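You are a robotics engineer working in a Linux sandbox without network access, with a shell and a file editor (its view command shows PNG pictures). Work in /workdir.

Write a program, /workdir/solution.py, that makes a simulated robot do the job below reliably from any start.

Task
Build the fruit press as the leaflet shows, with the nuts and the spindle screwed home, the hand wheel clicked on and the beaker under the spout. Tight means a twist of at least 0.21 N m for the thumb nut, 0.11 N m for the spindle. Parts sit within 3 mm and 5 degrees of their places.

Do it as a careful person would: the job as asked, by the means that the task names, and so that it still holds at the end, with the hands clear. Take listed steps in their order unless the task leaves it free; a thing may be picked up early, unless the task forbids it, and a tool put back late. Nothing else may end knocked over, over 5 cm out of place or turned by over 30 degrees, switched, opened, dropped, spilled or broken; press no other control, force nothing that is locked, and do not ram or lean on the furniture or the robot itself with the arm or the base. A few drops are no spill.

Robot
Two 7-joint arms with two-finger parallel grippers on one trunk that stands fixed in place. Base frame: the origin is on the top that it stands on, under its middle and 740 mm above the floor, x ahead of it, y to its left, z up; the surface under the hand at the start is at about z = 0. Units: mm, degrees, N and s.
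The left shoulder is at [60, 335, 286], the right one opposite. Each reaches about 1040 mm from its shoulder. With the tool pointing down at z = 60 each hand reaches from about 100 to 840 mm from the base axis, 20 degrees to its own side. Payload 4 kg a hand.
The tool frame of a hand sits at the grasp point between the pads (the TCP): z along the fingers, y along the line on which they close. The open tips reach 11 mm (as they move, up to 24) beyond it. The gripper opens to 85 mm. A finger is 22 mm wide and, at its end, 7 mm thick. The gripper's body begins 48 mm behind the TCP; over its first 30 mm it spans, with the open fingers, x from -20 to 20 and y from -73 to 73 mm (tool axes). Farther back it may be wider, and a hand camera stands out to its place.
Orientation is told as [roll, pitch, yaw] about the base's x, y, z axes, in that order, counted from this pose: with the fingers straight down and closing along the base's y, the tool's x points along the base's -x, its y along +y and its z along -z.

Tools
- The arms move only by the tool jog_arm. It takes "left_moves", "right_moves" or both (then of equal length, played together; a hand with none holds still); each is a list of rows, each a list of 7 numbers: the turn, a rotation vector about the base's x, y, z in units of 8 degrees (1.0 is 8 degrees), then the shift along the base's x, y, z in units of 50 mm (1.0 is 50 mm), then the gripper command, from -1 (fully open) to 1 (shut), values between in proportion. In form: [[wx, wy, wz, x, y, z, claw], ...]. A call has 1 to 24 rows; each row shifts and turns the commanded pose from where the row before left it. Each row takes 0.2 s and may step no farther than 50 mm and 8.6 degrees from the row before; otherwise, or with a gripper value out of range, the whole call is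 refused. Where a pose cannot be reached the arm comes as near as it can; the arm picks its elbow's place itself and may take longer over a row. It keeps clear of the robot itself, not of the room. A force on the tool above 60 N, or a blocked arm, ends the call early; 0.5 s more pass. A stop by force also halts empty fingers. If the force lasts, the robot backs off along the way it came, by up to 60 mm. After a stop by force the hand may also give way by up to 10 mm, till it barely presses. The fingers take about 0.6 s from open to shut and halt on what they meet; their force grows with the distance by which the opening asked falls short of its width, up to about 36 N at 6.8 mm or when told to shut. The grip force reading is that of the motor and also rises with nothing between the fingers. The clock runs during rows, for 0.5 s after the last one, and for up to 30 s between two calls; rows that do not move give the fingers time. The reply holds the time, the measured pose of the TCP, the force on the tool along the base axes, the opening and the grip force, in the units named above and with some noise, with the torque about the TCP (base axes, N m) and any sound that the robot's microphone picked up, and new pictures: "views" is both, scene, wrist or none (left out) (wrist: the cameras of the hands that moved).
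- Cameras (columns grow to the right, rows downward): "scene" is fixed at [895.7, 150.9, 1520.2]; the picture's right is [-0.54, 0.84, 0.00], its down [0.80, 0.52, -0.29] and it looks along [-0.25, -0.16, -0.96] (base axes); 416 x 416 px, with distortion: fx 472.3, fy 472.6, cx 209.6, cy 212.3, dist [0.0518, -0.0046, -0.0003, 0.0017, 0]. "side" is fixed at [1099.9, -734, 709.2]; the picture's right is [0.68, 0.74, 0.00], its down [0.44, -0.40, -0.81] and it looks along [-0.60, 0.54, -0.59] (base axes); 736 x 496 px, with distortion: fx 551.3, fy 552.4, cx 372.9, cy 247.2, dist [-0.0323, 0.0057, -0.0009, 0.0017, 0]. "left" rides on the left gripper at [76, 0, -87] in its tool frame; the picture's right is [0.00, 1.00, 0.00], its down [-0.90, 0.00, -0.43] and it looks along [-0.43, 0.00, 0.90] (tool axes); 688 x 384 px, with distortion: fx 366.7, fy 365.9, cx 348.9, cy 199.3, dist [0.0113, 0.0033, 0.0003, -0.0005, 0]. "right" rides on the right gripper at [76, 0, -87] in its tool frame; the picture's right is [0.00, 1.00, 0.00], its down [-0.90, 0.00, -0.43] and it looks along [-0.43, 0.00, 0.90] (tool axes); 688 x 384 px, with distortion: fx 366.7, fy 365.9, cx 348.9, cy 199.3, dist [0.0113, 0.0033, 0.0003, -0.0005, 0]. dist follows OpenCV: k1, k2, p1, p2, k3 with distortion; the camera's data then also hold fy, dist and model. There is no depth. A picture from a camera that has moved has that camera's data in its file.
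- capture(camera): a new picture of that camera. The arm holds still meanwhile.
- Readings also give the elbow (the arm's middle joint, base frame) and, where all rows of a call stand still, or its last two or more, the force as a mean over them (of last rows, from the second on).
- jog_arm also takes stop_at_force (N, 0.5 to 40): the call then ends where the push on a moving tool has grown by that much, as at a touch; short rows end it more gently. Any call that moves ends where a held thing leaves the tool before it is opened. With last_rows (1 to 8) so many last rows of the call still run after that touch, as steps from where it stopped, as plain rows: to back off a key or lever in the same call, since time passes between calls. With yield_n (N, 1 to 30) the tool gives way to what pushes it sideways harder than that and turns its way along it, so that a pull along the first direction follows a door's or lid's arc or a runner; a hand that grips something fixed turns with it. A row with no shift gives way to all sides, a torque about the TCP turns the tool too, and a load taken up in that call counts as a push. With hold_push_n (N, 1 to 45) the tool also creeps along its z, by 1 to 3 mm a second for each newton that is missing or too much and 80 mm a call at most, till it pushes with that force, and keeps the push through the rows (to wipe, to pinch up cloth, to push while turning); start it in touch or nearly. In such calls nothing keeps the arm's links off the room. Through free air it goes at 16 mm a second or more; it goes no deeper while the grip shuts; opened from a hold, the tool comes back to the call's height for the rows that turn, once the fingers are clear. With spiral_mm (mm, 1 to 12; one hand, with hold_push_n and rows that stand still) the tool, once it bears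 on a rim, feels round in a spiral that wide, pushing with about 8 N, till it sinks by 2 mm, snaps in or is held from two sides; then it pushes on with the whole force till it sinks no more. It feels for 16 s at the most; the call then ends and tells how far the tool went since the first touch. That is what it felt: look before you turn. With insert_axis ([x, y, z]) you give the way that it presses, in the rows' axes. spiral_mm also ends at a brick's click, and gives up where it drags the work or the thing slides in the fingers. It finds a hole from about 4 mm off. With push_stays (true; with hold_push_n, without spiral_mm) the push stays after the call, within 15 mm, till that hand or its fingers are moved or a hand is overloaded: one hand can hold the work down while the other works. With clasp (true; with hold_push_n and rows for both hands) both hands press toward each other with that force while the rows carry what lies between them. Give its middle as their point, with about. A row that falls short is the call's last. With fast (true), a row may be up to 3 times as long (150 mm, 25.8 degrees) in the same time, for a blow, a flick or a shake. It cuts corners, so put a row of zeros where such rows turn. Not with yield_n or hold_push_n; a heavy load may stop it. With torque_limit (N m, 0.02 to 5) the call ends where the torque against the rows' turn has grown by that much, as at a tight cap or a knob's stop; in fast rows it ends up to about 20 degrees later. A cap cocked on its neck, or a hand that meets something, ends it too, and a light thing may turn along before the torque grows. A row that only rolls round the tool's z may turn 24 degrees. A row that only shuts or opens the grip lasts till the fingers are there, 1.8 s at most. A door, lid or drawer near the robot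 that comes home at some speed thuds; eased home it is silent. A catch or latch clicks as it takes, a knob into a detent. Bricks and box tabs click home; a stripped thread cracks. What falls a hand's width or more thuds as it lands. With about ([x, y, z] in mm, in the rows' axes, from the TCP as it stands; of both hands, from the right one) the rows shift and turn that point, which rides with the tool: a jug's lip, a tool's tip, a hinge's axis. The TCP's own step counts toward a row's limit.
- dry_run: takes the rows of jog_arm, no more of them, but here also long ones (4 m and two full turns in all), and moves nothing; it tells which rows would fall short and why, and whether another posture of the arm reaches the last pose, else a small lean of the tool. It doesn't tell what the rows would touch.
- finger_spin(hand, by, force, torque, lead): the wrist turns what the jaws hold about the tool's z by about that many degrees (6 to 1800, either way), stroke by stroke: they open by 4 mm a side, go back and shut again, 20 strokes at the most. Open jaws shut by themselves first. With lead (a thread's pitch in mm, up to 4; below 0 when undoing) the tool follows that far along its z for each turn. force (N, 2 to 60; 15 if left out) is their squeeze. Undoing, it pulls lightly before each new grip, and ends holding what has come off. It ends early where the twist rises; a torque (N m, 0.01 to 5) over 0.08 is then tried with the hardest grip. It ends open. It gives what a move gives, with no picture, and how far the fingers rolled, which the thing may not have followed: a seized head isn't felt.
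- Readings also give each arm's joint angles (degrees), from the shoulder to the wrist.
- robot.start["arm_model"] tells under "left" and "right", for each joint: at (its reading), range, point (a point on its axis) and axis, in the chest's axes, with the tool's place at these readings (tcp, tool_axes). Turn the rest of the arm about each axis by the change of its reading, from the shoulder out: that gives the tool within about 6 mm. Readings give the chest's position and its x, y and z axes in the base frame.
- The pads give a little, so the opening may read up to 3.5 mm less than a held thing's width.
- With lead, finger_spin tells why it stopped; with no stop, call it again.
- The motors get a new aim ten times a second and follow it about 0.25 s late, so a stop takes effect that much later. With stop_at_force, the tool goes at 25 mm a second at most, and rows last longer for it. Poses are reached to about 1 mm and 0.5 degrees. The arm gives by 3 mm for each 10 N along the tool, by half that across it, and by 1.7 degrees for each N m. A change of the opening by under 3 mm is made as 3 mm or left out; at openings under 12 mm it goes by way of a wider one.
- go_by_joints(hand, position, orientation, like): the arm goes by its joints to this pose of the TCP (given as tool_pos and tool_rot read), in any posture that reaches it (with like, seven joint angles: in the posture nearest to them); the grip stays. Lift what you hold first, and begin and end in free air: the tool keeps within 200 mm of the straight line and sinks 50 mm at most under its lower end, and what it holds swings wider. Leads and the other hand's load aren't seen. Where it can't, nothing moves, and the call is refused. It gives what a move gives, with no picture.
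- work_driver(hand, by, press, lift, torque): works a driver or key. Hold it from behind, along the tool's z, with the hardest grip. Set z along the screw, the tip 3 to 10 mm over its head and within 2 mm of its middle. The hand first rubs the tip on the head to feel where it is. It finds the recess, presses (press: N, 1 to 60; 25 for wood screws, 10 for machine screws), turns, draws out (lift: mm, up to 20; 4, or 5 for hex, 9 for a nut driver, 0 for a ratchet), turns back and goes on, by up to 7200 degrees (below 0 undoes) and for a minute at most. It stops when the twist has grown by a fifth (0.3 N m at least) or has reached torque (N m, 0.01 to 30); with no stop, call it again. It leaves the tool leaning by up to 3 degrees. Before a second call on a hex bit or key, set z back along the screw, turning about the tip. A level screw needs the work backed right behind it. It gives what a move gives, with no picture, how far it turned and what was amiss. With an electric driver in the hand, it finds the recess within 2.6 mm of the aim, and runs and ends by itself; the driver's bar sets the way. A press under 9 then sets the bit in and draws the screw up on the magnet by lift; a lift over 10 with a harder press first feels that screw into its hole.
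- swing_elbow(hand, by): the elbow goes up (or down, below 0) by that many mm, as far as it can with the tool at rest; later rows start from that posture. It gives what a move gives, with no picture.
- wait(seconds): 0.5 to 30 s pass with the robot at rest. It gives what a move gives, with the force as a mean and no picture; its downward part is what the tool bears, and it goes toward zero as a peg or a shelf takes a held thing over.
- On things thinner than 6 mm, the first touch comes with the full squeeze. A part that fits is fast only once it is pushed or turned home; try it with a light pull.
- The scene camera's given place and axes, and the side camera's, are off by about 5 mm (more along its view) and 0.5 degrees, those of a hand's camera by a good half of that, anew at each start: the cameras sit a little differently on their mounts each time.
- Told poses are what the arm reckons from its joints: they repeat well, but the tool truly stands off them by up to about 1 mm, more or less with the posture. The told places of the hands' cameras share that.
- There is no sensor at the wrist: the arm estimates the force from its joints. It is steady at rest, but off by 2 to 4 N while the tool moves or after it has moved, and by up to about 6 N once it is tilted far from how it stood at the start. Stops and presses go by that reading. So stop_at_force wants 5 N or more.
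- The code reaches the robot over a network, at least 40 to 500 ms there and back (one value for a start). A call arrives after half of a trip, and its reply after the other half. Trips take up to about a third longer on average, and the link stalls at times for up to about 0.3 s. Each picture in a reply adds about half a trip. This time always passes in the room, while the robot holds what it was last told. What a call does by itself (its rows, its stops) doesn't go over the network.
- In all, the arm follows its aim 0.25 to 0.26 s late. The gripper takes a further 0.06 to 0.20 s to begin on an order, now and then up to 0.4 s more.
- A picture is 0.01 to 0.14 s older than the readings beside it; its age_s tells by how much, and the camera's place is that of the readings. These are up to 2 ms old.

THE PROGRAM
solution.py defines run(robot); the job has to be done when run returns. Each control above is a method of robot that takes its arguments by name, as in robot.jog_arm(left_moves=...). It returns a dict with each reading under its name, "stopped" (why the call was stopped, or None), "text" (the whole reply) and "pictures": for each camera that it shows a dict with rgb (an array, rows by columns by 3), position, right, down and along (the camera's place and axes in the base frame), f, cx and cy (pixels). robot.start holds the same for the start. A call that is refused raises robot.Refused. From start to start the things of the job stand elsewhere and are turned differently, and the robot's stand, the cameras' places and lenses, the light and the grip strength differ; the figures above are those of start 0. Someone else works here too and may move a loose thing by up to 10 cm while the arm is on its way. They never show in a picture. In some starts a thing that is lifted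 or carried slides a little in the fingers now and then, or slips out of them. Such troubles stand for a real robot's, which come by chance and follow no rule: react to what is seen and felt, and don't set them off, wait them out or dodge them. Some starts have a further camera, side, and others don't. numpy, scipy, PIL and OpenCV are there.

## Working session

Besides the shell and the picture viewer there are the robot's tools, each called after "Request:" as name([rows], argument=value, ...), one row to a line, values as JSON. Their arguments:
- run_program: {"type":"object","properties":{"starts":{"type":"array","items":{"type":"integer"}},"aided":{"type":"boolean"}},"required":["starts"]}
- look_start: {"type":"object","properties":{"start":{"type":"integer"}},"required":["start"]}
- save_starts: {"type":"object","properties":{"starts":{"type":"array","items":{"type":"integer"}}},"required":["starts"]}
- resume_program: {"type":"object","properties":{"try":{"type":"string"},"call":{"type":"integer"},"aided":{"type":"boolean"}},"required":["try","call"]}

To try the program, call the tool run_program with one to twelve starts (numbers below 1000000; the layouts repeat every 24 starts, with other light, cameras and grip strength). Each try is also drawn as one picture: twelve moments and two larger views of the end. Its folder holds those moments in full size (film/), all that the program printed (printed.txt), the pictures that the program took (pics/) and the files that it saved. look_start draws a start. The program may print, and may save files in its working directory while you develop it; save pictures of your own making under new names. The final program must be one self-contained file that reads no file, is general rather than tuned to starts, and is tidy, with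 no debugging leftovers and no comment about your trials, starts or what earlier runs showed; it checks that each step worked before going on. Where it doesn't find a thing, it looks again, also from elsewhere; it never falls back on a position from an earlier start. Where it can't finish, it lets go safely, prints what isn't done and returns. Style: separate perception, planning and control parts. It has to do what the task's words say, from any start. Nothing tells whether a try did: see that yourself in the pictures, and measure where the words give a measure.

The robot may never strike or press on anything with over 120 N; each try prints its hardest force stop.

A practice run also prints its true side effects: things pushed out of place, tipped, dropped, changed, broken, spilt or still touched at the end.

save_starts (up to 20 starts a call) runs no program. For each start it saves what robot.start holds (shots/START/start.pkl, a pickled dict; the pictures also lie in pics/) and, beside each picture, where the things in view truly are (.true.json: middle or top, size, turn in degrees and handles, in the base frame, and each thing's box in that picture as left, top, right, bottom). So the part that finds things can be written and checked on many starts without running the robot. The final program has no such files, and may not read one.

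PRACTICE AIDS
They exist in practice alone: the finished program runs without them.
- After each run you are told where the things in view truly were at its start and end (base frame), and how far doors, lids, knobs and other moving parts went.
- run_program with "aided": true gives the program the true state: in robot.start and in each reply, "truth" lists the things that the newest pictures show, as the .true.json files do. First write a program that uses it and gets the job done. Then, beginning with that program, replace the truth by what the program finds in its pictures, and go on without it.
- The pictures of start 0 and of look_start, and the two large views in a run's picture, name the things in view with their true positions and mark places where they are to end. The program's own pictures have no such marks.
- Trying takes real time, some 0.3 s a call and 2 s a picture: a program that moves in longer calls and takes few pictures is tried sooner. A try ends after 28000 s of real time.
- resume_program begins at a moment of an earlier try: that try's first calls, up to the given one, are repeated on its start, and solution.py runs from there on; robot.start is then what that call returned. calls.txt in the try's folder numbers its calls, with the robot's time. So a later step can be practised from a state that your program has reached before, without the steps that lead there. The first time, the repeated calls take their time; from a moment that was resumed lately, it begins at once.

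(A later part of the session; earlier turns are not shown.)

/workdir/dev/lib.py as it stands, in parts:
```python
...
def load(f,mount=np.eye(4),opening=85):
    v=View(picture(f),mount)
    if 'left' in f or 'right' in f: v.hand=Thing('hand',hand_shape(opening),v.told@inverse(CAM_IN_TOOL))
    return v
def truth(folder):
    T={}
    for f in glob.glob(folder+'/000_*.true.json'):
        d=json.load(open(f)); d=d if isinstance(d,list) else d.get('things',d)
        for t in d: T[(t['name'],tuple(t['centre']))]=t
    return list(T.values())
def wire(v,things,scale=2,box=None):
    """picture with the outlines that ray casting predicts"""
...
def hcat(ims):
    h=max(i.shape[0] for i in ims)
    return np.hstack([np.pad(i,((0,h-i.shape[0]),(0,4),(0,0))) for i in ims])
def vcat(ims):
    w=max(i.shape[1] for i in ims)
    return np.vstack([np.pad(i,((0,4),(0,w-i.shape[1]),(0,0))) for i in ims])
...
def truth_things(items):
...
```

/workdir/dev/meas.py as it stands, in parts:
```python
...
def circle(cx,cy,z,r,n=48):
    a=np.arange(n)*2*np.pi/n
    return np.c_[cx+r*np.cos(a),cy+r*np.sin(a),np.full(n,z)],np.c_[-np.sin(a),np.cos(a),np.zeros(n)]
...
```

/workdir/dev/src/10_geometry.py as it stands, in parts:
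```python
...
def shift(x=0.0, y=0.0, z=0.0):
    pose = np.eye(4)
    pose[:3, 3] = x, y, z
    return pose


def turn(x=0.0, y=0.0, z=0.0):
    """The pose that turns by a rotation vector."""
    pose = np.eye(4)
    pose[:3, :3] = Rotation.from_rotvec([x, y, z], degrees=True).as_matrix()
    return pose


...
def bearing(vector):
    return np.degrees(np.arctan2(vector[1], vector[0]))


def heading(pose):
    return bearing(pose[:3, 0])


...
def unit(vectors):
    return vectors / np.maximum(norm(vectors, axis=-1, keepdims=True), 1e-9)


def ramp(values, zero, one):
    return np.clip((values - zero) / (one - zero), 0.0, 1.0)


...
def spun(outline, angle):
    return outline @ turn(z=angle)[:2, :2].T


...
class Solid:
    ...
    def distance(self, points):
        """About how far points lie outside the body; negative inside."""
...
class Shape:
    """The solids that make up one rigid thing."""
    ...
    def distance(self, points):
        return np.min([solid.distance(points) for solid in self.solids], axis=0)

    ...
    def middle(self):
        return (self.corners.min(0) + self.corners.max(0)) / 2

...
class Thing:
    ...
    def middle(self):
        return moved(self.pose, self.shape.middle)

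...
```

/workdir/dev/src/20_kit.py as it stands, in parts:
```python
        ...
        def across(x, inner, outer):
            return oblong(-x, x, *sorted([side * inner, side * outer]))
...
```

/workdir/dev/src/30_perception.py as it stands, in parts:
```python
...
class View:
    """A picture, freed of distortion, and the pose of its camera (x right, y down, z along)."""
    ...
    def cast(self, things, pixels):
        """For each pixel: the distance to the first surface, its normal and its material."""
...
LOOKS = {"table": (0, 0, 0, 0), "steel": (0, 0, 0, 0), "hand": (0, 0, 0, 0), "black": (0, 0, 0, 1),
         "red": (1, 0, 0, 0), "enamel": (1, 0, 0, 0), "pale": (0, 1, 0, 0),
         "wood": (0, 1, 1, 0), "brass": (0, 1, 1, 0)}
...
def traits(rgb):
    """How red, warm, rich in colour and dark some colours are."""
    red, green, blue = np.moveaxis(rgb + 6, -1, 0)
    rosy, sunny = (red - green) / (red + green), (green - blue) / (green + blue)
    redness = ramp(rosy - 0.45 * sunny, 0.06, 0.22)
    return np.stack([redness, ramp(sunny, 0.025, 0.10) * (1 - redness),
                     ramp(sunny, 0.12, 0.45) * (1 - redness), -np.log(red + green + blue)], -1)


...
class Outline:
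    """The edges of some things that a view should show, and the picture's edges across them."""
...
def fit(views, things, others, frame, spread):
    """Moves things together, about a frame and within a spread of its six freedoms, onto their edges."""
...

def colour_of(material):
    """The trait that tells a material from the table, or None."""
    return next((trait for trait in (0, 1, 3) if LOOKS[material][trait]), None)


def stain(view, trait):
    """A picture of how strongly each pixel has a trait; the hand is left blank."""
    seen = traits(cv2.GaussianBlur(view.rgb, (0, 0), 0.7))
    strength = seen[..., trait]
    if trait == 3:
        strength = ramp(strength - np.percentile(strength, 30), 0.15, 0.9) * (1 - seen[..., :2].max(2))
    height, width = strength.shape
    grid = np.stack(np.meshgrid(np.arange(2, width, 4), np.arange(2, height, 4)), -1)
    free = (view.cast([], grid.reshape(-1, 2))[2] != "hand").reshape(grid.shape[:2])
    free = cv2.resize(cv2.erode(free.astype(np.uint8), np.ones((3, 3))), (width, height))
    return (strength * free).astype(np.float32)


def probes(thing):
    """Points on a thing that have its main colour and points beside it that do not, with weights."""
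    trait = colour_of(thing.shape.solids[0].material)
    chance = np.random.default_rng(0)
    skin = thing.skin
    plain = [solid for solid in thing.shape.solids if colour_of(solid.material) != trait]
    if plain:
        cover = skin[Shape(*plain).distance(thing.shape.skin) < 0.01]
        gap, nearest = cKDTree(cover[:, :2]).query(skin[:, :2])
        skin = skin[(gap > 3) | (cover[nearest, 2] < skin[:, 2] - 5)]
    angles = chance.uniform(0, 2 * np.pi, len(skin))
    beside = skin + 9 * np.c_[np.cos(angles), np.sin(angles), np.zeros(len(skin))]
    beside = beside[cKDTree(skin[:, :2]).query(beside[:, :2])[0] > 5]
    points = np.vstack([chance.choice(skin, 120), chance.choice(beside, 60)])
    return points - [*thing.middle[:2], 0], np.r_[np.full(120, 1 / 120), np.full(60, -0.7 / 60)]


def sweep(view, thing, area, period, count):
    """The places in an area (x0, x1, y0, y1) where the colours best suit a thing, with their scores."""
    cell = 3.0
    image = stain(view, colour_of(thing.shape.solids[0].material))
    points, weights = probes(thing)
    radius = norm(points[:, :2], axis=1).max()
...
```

```bash
cd /workdir/dev && cat > t6.py <<'E'
from lib import *
rows=[]
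for s in (2,4):
    T=truth_things(truth(f'/workdir/shots/{s}/pics')); print([(t.name,t.pose[:2,3]) for t in T if 'hoop' in t.name])
    v=load(f'/workdir/runs/006_start{s}/pics/005_left')
    g=lambda x:cv2.cvtColor((x*255).astype(np.uint8),cv2.COLOR_GRAY2BGR)[:300,200:]
    rows.append(hcat([wire(v,T,1)[:300,200:],g(stain(v,1)),g(stain(v,3))]))
v=load('/workdir/runs/006_start2/pics/010_right');T=truth_things(truth('/workdir/shots/2/pics'))
rows.append(wire(v,T,5,(280,0,500,150)))
cv2.imwrite('/workdir/tmp/o.png',vcat(rows))
E
python3 t6.py
```

```text
[('black hoop', array([476., 478.])), ('brass hoop', array([525.,  14.]))]
[('black hoop', array([508., 490.])), ('brass hoop', array([471.,   9.]))]
```

View /workdir/tmp/o.png

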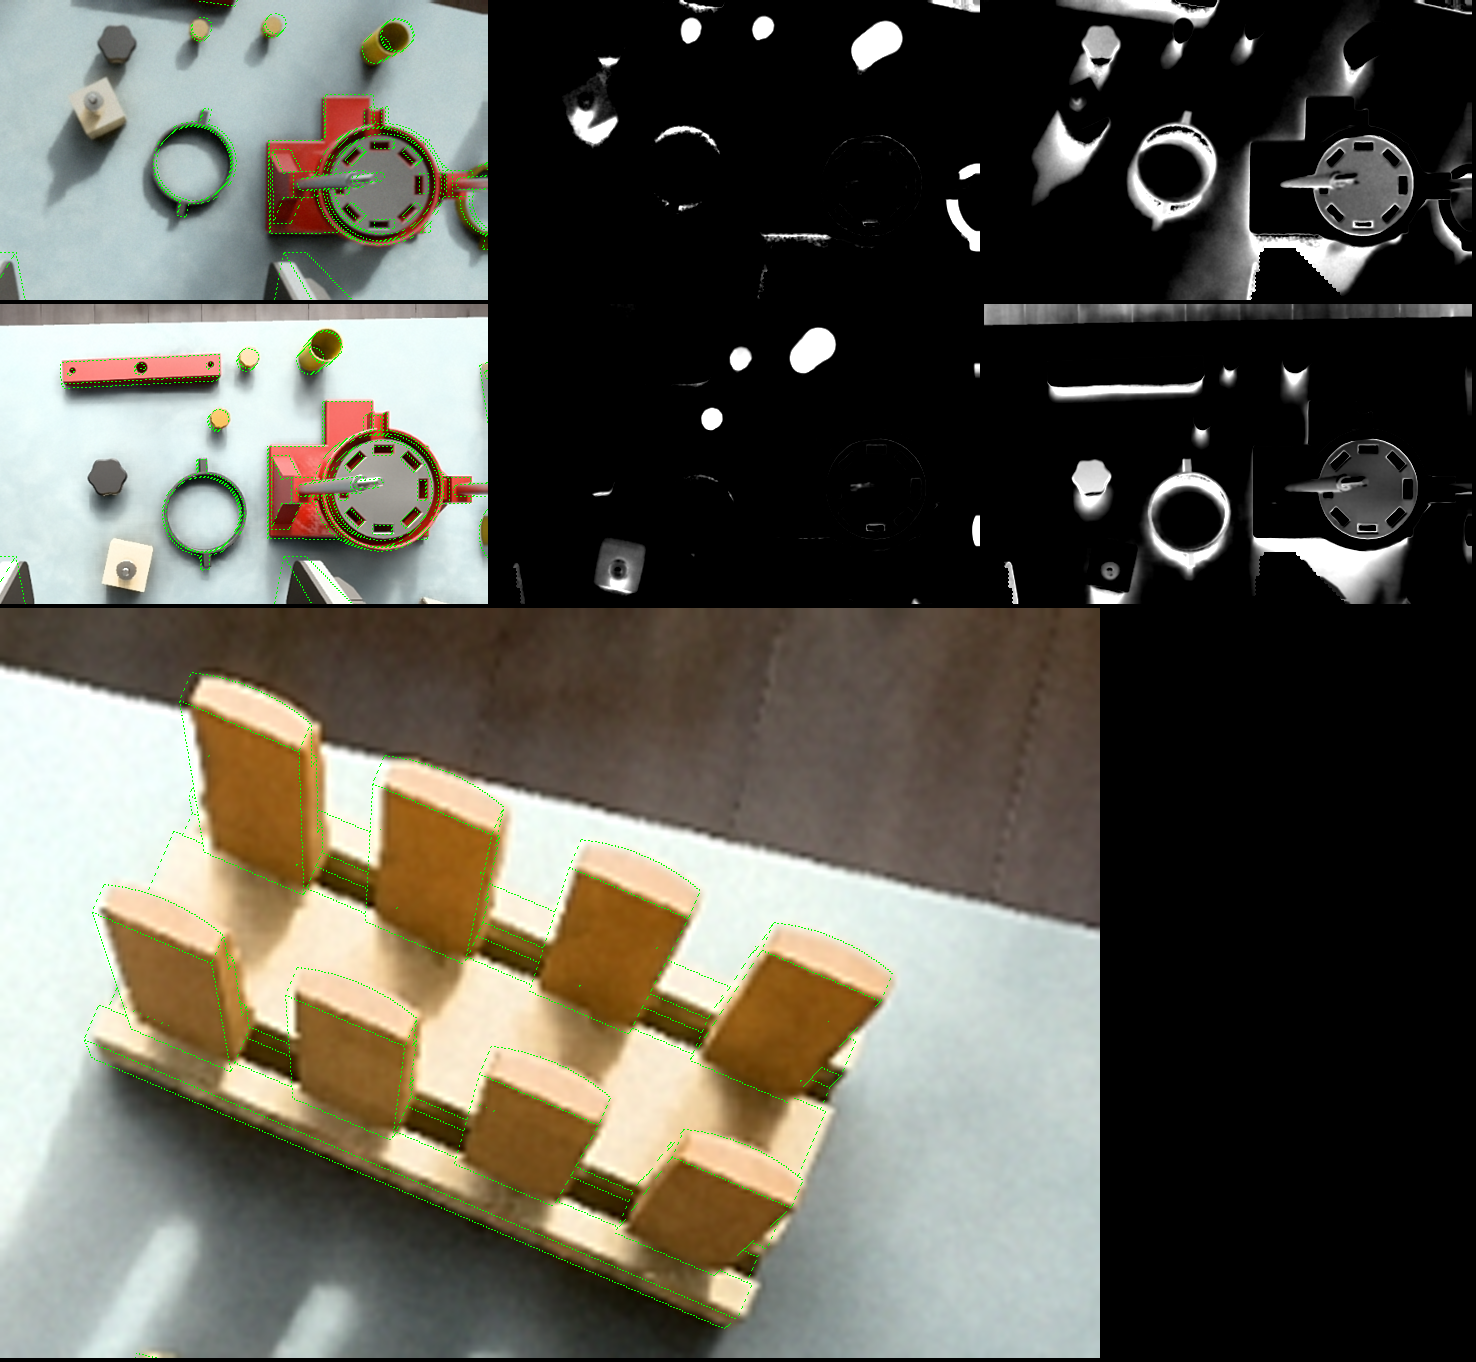

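```bash
cd /workdir/dev && python3 - <<'E'
s=open('src/30_perception.py').read()
s=s.replace('''    return np.stack([redness, ramp(sunny, 0.025, 0.10) * (1 - redness),
                     ramp(sunny, 0.12, 0.45) * (1 - redness), -np.log(red + green + blue)], -1)''','''    warmth, richness = ramp(rosy + sunny, -0.03, 0.12), ramp(sunny, 0.12, 0.45)
    return np.stack([redness, warmth * (1 - redness), richness * (1 - redness),
                     -np.log(red + green + blue)], -1)''')
a=s.index('def colour_of')
s=s[:a]+'''def colour_of(material):
    """The trait that tells a material from the table, or None."""
    return next((trait for trait in (0, 1, 3) if LOOKS[material][trait]), None)


class Evidence:
    """What a view shows outside the known things: traits of colour, and edges by their direction."""

    DIRECTIONS = 8

    def __init__(self, view, known):
        self.view = view
        height, width = view.rgb.shape[:2]
        grid = np.stack(np.meshgrid(np.arange(2, width, 4), np.arange(2, height, 4)), -1)
        free = (view.cast(known, grid.reshape(-1, 2))[2] == "table").reshape(grid.shape[:2])
        free = cv2.resize(cv2.erode(free.astype(np.uint8), np.ones((2, 2))), (width, height))
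        smooth = cv2.GaussianBlur(view.rgb, (0, 0), 0.8)
        seen = traits(smooth)
        dark = seen[..., 3] - np.percentile(seen[..., 3], 30)
        seen[..., 3] = ramp(dark, 0.15, 0.9) * (1 - seen[..., [0, 2]].max(2))
        self.layers = [seen[..., trait] * free for trait in range(4)]
        right, down = (cv2.Sobel(smooth, -1, *order) / 8 for order in ((1, 0), (0, 1)))
        for angle in np.arange(self.DIRECTIONS) * np.pi / self.DIRECTIONS:
            x, y = unit(view.pose[:2, :2].T @ [np.cos(angle), np.sin(angle)]).astype(np.float32)
            slope = norm(x * right + y * down, axis=2) - norm(y * right - x * down, axis=2)
            self.layers.append(cv2.dilate(ramp(slope, 4, 20), np.ones((2, 2))) * free)

    def plan(self, layer, height, origin, cell, size):
        """A layer as a map of the level plane at some height."""
        plane = np.array([[cell, 0, origin[0]], [0, cell, origin[1]], [0, 0, height], [0, 0, 1]])
        camera = self.view.lens @ inverse(self.view.pose)[:3]
        return cv2.warpPerspective(self.layers[layer].astype(np.float32), camera @ plane, size,
                                   flags=cv2.INTER_LINEAR | cv2.WARP_INVERSE_MAP)


def colour_probes(thing, chance):
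    """The trait of a thing's main colour, points on it that have it, and points beside it."""
    trait = colour_of(thing.shape.solids[0].material)
    skin = thing.skin
    plain = [solid for solid in thing.shape.solids if colour_of(solid.material) != trait]
    if plain and trait is not None:
        cover = skin[Shape(*plain).distance(thing.shape.skin) < 0.01]
        gap, nearest = cKDTree(cover[:, :2]).query(skin[:, :2])
        skin = skin[(gap > 3) | (cover[nearest, 2] < skin[:, 2] - 5)]
    angles = chance.uniform(0, 2 * np.pi, len(skin))
    beside = skin + 9 * np.c_[np.cos(angles), np.sin(angles), np.zeros(len(skin))]
    beside = beside[cKDTree(skin[:, :2]).query(beside[:, :2])[0] > 5]
    return trait, chance.choice(skin, 80), chance.choice(beside, 40)


def edge_probes(thing, chance):
    """Points on the edges that a thing shows from above, and the bearings across them."""
    above = View({"rgb": np.zeros((400, 400, 3)), "position": [*thing.middle[:2], 3000], "f": 3000,
                  "cx": 200, "cy": 200, "right": [1, 0, 0], "down": [0, -1, 0], "along": [0, 0, -1]})
    outline = Outline(above, [thing], [], 1)
    chosen = chance.choice(len(outline.points), 100, p=outline.weights / outline.weights.sum())
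    return outline.points[chosen], -bearing(outline.across[chosen].T)


def sweep(evidence, thing, area, period, count):
    """The likeliest poses of a thing that is shifted and turned within an area (x0, x1, y0, y1)."""
    cell = 2.5
    chance = np.random.default_rng(0)
    trait, inside, beside = colour_probes(thing, chance)
    edges, bearings = edge_probes(thing, chance)
    points = np.vstack([inside, beside, edges]) - [*thing.middle[:2], 0]
    share = 0.0 if trait is None else 0.4
    weights = np.r_[np.full(len(inside), share / len(inside)), np.full(len(beside), -0.8 * share / len(beside)),
                    np.full(len(edges), (1 - share) / len(edges))].astype(np.float32)
    heights = np.round(points[:, 2] / 3) * 3
    radius = norm(points[:, :2], axis=1).max()
    pad = int(radius / cell) + 2
    columns, rows = int((area[1] - area[0]) / cell), int((area[3] - area[2]) / cell)

    @lru_cache(maxsize=None)
    def plan(layer, height):
        origin = area[0] - pad * cell, area[2] - pad * cell
        return evidence.plan(layer, height, origin, cell, (columns + 2 * pad, rows + 2 * pad))

    best, best_angle = np.zeros((rows, columns), np.float32), np.zeros((rows, columns))
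    for angle in np.arange(0, period, np.degrees(6 / radius)) if period else [0]:
        total = np.zeros_like(best)
        corners = np.round(spun(points[:, :2], angle) / cell).astype(int) + pad
        directions = np.round((bearings + angle) / 180 * evidence.DIRECTIONS) % evidence.DIRECTIONS
        layers = np.r_[np.full(len(inside) + len(beside), trait or 0), 4 + directions].astype(int)
        for (column, row), layer, height, weight in zip(corners, layers, heights, weights):
            total += weight * plan(layer, height)[row:row + rows, column:column + columns]
        best_angle[total > best] = angle
        best = np.maximum(best, total)
    places = []
    while len(places) < count and best.max() > 0.15:
        row, column = np.unravel_index(best.argmax(), best.shape)
        motion = (shift(area[0] + column * cell, area[2] + row * cell) @ turn(z=best_angle[row, column])
                  @ shift(*-thing.middle[:2]))
        places.append((float(best[row, column]), motion @ thing.pose))
        cv2.circle(best, (int(column), int(row)), int(max(15, radius / 4) / cell), 0, -1)
    return places
'''
open('src/30_perception.py','w').write(s)
E
cat > t5.py <<'E'
from lib import *
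kinds=[('base',BASE,360),('rack',FULL_RACK,360),('beam',BEAM,180),('black hoop',BLACK_HOOP,180),('brass hoop',BRASS_HOOP,180),('plunger',PLUNGER,0),('block',FULL_BLOCK,90),('beaker',BEAKER,0),('wheel',WHEEL,60),('nut',NUT,0)]
for s in (1,2,4,21):
    T=truth_things(truth(f'/workdir/shots/{s}/pics'))
    for f in ('005_left','010_right'):
        v=load(f'/workdir/runs/006_start{s}/pics/{f}'); print(s,f); known=[]; ev=Evidence(v,known)
        for n,sh,per in kinds:
            if (n in('rack','brass hoop','plunger'))!=('right' in f) and n!='base': continue
            t=time.time(); th=Thing(n,sh,np.eye(4)); line=''; best=(0,None)
            C=sweep(ev,th,(250,850,-300,750),per,3)
            if n=='rack': C=[C[0],(0,C[0][1]@turn(z=180)),C[1]]
            for sc,P in C:
                r=fit([v],[th.at(P)],known,P@shift(*sh.middle),(3,3,3,0,0,3 if per else 0)); Q=r.motion@P
                d=min([norm(x.pose[:2,3]-Q[:2,3]) for x in T if x.name==n] or [-1])
                line+=' | %.2f sup %.2f (%d,%d,%d) d%.0f'%(sc,r.support,*Q[:2,3],heading(Q),d)
                if r.support>best[0]: best=(r.support,Q)
            print('  %-10s'%n,line,'%.1fs'%(time.time()-t))
            if best[0]>.45: known.append(th.at(best[1])); ev=Evidence(v,known)
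E
python3 t5.py
```

```text
1 005_left
  base        | 0.72 sup 0.87 (524,240,4) d1 | 0.59 sup 0.81 (524,240,-175) d1 | 0.49 sup 0.59 (524,241,94) d1 4.3s
  beam        | 0.87 sup 0.91 (710,575,0) d1 | 0.62 sup 0.57 (709,612,0) d37 | 0.58 sup 0.58 (709,542,179) d32 1.1s
  black hoop  | 0.65 sup 0.58 (421,460,174) d2 | 0.27 sup 0.34 (412,459,166) d7 | 0.24 sup 0.53 (420,460,165) d2 1.1s
  block       | 0.67 sup 0.86 (539,601,71) d-1 | 0.35 sup 0.18 (744,302,63) d-1 | 0.34 sup 0.13 (733,330,63) d-1 0.5s
  beaker      | 0.79 sup 0.69 (738,318,0) d3 | 0.36 sup 0.24 (751,306,0) d15 | 0.33 sup 0.25 (700,79,0) d240 0.2s
  wheel       | 0.58 sup 0.61 (635,578,19) d-1 | 0.35 sup 0.21 (685,94,46) d-1 | 0.33 sup 0.32 (636,75,44) d-1 0.3s
  nut         | 0.95 sup 0.74 (598,480,0) d1 | 0.92 sup 0.75 (644,422,0) d0 | 0.49 sup 0.33 (648,79,0) d342 0.1s
1 010_right
  base        | 0.68 sup 0.75 (523,240,4) d0 | 0.65 sup 0.68 (523,240,-175) d0 | 0.55 sup 0.47 (523,239,-85) d1 5.9s
  rack        | 0.63 sup 0.58 (702,-20,9) d2 | 0.00 sup 0.42 (699,-20,-170) d1 | 0.42 sup 0.13 (680,0,-170) d29 5.5s
  brass hoop  | 0.97 sup 0.76 (511,29,178) d1 | 0.34 sup 0.15 (343,-62,0) d191 | 0.34 sup 0.16 (506,15,10) d15 1.4s
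  plunger     | 0.92 sup 0.85 (509,-101,0) d2 | 0.34 sup 0.13 (359,-75,0) d151 | 0.31 sup 0.18 (763,322,0) d496 0.3s
2 005_left
  base        | 0.67 sup 0.76 (490,245,12) d5 | 0.55 sup 0.71 (490,245,-167) d5 | 0.48 sup 0.48 (490,245,102) d5 5.8s
  beam        | 0.21 sup 0.14 (686,543,-176) d63 | 0.20 sup 0.07 (647,642,4) d101 | 0.20 sup 0.36 (684,590,4) d48 1.8s
  black hoop  | 0.71 sup 0.56 (473,480,0) d4 | 0.54 sup 0.33 (445,487,178) d32 | 0.29 sup 0.18 (462,491,165) d19 1.5s
  block       | 0.50 sup 0.56 (519,631,38) d-1 | 0.36 sup 0.28 (505,621,36) d-1 | 0.32 sup 0.12 (694,257,86) d-1 0.7s
  beaker      | 0.77 sup 0.60 (702,249,0) d6 | 0.49 sup 0.31 (611,623,0) d390 | 0.31 sup 0.49 (698,253,0) d12 0.3s
  wheel       | 0.73 sup 0.58 (617,625,39) d-1 | 0.42 sup 0.18 (593,630,53) d-1 | 0.39 sup 0.29 (704,503,19) d-1 0.4s
  nut         | 0.84 sup 0.67 (694,411,0) d5 | 0.81 sup 0.62 (667,514,0) d4 | 0.37 sup 0.39 (456,41,0) d440 0.2s
2 010_right
  base        | 0.68 sup 0.84 (495,242,12) d2 | 0.63 sup 0.76 (495,242,-167) d2 | 0.54 sup 0.51 (495,242,-77) d2 5.3s
  rack        | 0.56 sup 0.63 (718,-57,-10) d2 | 0.00 sup 0.39 (715,-56,169) d2 | 0.42 sup 0.13 (696,-82,-23) d34 3.3s
  brass hoop  | 0.92 sup 0.77 (526,13,179) d2 | 0.38 sup 0.20 (513,3,16) d16 | 0.37 sup 0.19 (498,22,18) d28 0.8s
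  plunger     | 0.91 sup 0.77 (538,-152,0) d1 | 0.36 sup 0.16 (527,-153,0) d11 | 0.33 sup 0.19 (701,261,0) d444 0.2s
4 005_left
  base        | 0.75 sup 0.83 (539,268,-1) d4 | 0.59 sup 0.76 (539,268,178) d4 | 0.49 sup 0.53 (539,268,88) d3 5.8s
  beam        | 0.83 sup 0.91 (726,577,1) d4 | 0.60 sup 0.60 (724,607,1) d27 | 0.56 sup 0.60 (726,545,1) d36 1.0s
  black hoop  | 0.73 sup 0.63 (510,487,1) d4 | 0.52 sup 0.40 (494,487,179) d14 | 0.34 sup 0.34 (494,493,-177) d14 0.8s
  block       | 0.61 sup 0.66 (437,602,77) d-1 | 0.36 sup 0.12 (743,332,47) d-1 | 0.35 sup 0.11 (730,319,43) d-1 0.4s
  beaker      | 0.80 sup 0.65 (743,317,0) d4 | 0.53 sup 0.31 (563,626,0) d354 | 0.38 sup 0.22 (761,299,0) d30 0.2s
  wheel       | 0.79 sup 0.80 (564,630,35) d-1 | 0.42 sup 0.24 (541,631,2) d-1 | 0.33 sup 0.17 (435,286,8) d-1 0.2s
  nut         | 0.96 sup 0.76 (648,464,0) d3 | 0.87 sup 0.82 (738,419,0) d4 | 0.42 sup 0.36 (342,109,0) d470 0.1s
4 010_right
  base        | 0.68 sup 0.81 (543,275,-1) d7 | 0.65 sup 0.74 (543,275,178) d7 | 0.55 sup 0.53 (543,274,-91) d7 4.2s
  rack        | 0.52 sup 0.43 (697,-46,-172) d2 | 0.00 sup 0.34 (694,-47,7) d3 | 0.39 sup 0.15 (681,-19,-172) d33 3.9s
  brass hoop  | 0.91 sup 0.82 (478,12,179) d8 | 0.45 sup 0.20 (460,13,63) d11 | 0.39 sup 0.16 (713,-46,129) d249 0.8s
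  plunger     | 0.79 sup 0.67 (452,-132,0) d7 | 0.40 sup 0.66 (452,-131,0) d8 | 0.39 sup 0.23 (753,-149,0) d308 0.2s
21 005_left
  base        | 0.72 sup 0.81 (506,250,9) d3 | 0.59 sup 0.76 (506,250,-170) d3 | 0.49 sup 0.53 (506,250,99) d3 3.9s
  beam        | 0.63 sup 0.90 (720,509,175) d5 | 0.49 sup 0.53 (716,464,175) d48 | 0.46 sup 0.45 (714,436,175) d77 0.9s
  black hoop  | 0.63 sup 0.55 (453,493,8) d4 | 0.26 sup 0.58 (453,493,178) d3 | 0.24 sup 0.13 (542,561,66) d110 0.8s
  block       | 0.57 sup 0.60 (449,632,30) d-1 | 0.34 sup 0.26 (431,622,29) d-1 | 0.33 sup 0.11 (723,301,57) d-1 0.4s
  beaker      | 0.74 sup 0.63 (737,302,0) d8 | 0.47 sup 0.33 (588,616,0) d341 | 0.30 sup 0.51 (733,306,0) d3 0.2s
  wheel       | 0.68 sup 0.76 (591,619,26) d-1 | 0.33 sup 0.22 (578,616,0) d-1 | 0.26 sup 0.23 (412,261,1) d-1 0.2s
  nut         | 0.74 sup 0.78 (581,552,0) d5 | 0.73 sup 0.81 (607,468,0) d6 | 0.33 sup 0.12 (502,83,0) d401 0.1s
21 010_right
  base        | 0.68 sup 0.84 (502,253,9) d2 | 0.62 sup 0.77 (502,253,-170) d2 | 0.55 sup 0.51 (502,253,-80) d2 3.7s
  rack        | 0.55 sup 0.65 (673,-72,-2) d2 | 0.00 sup 0.40 (671,-73,177) d2 | 0.42 sup 0.17 (674,-39,176) d34 3.0s
  brass hoop  | 0.91 sup 0.80 (503,26,173) d0 | 0.39 sup 0.23 (502,14,4) d12 | 0.32 sup 0.39 (499,24,43) d5 0.8s
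  plunger     | 0.83 sup 0.78 (404,-102,0) d1 | 0.29 sup 0.80 (404,-103,0) d1 | 0.28 sup 0.15 (718,326,0) d533 0.2s
```

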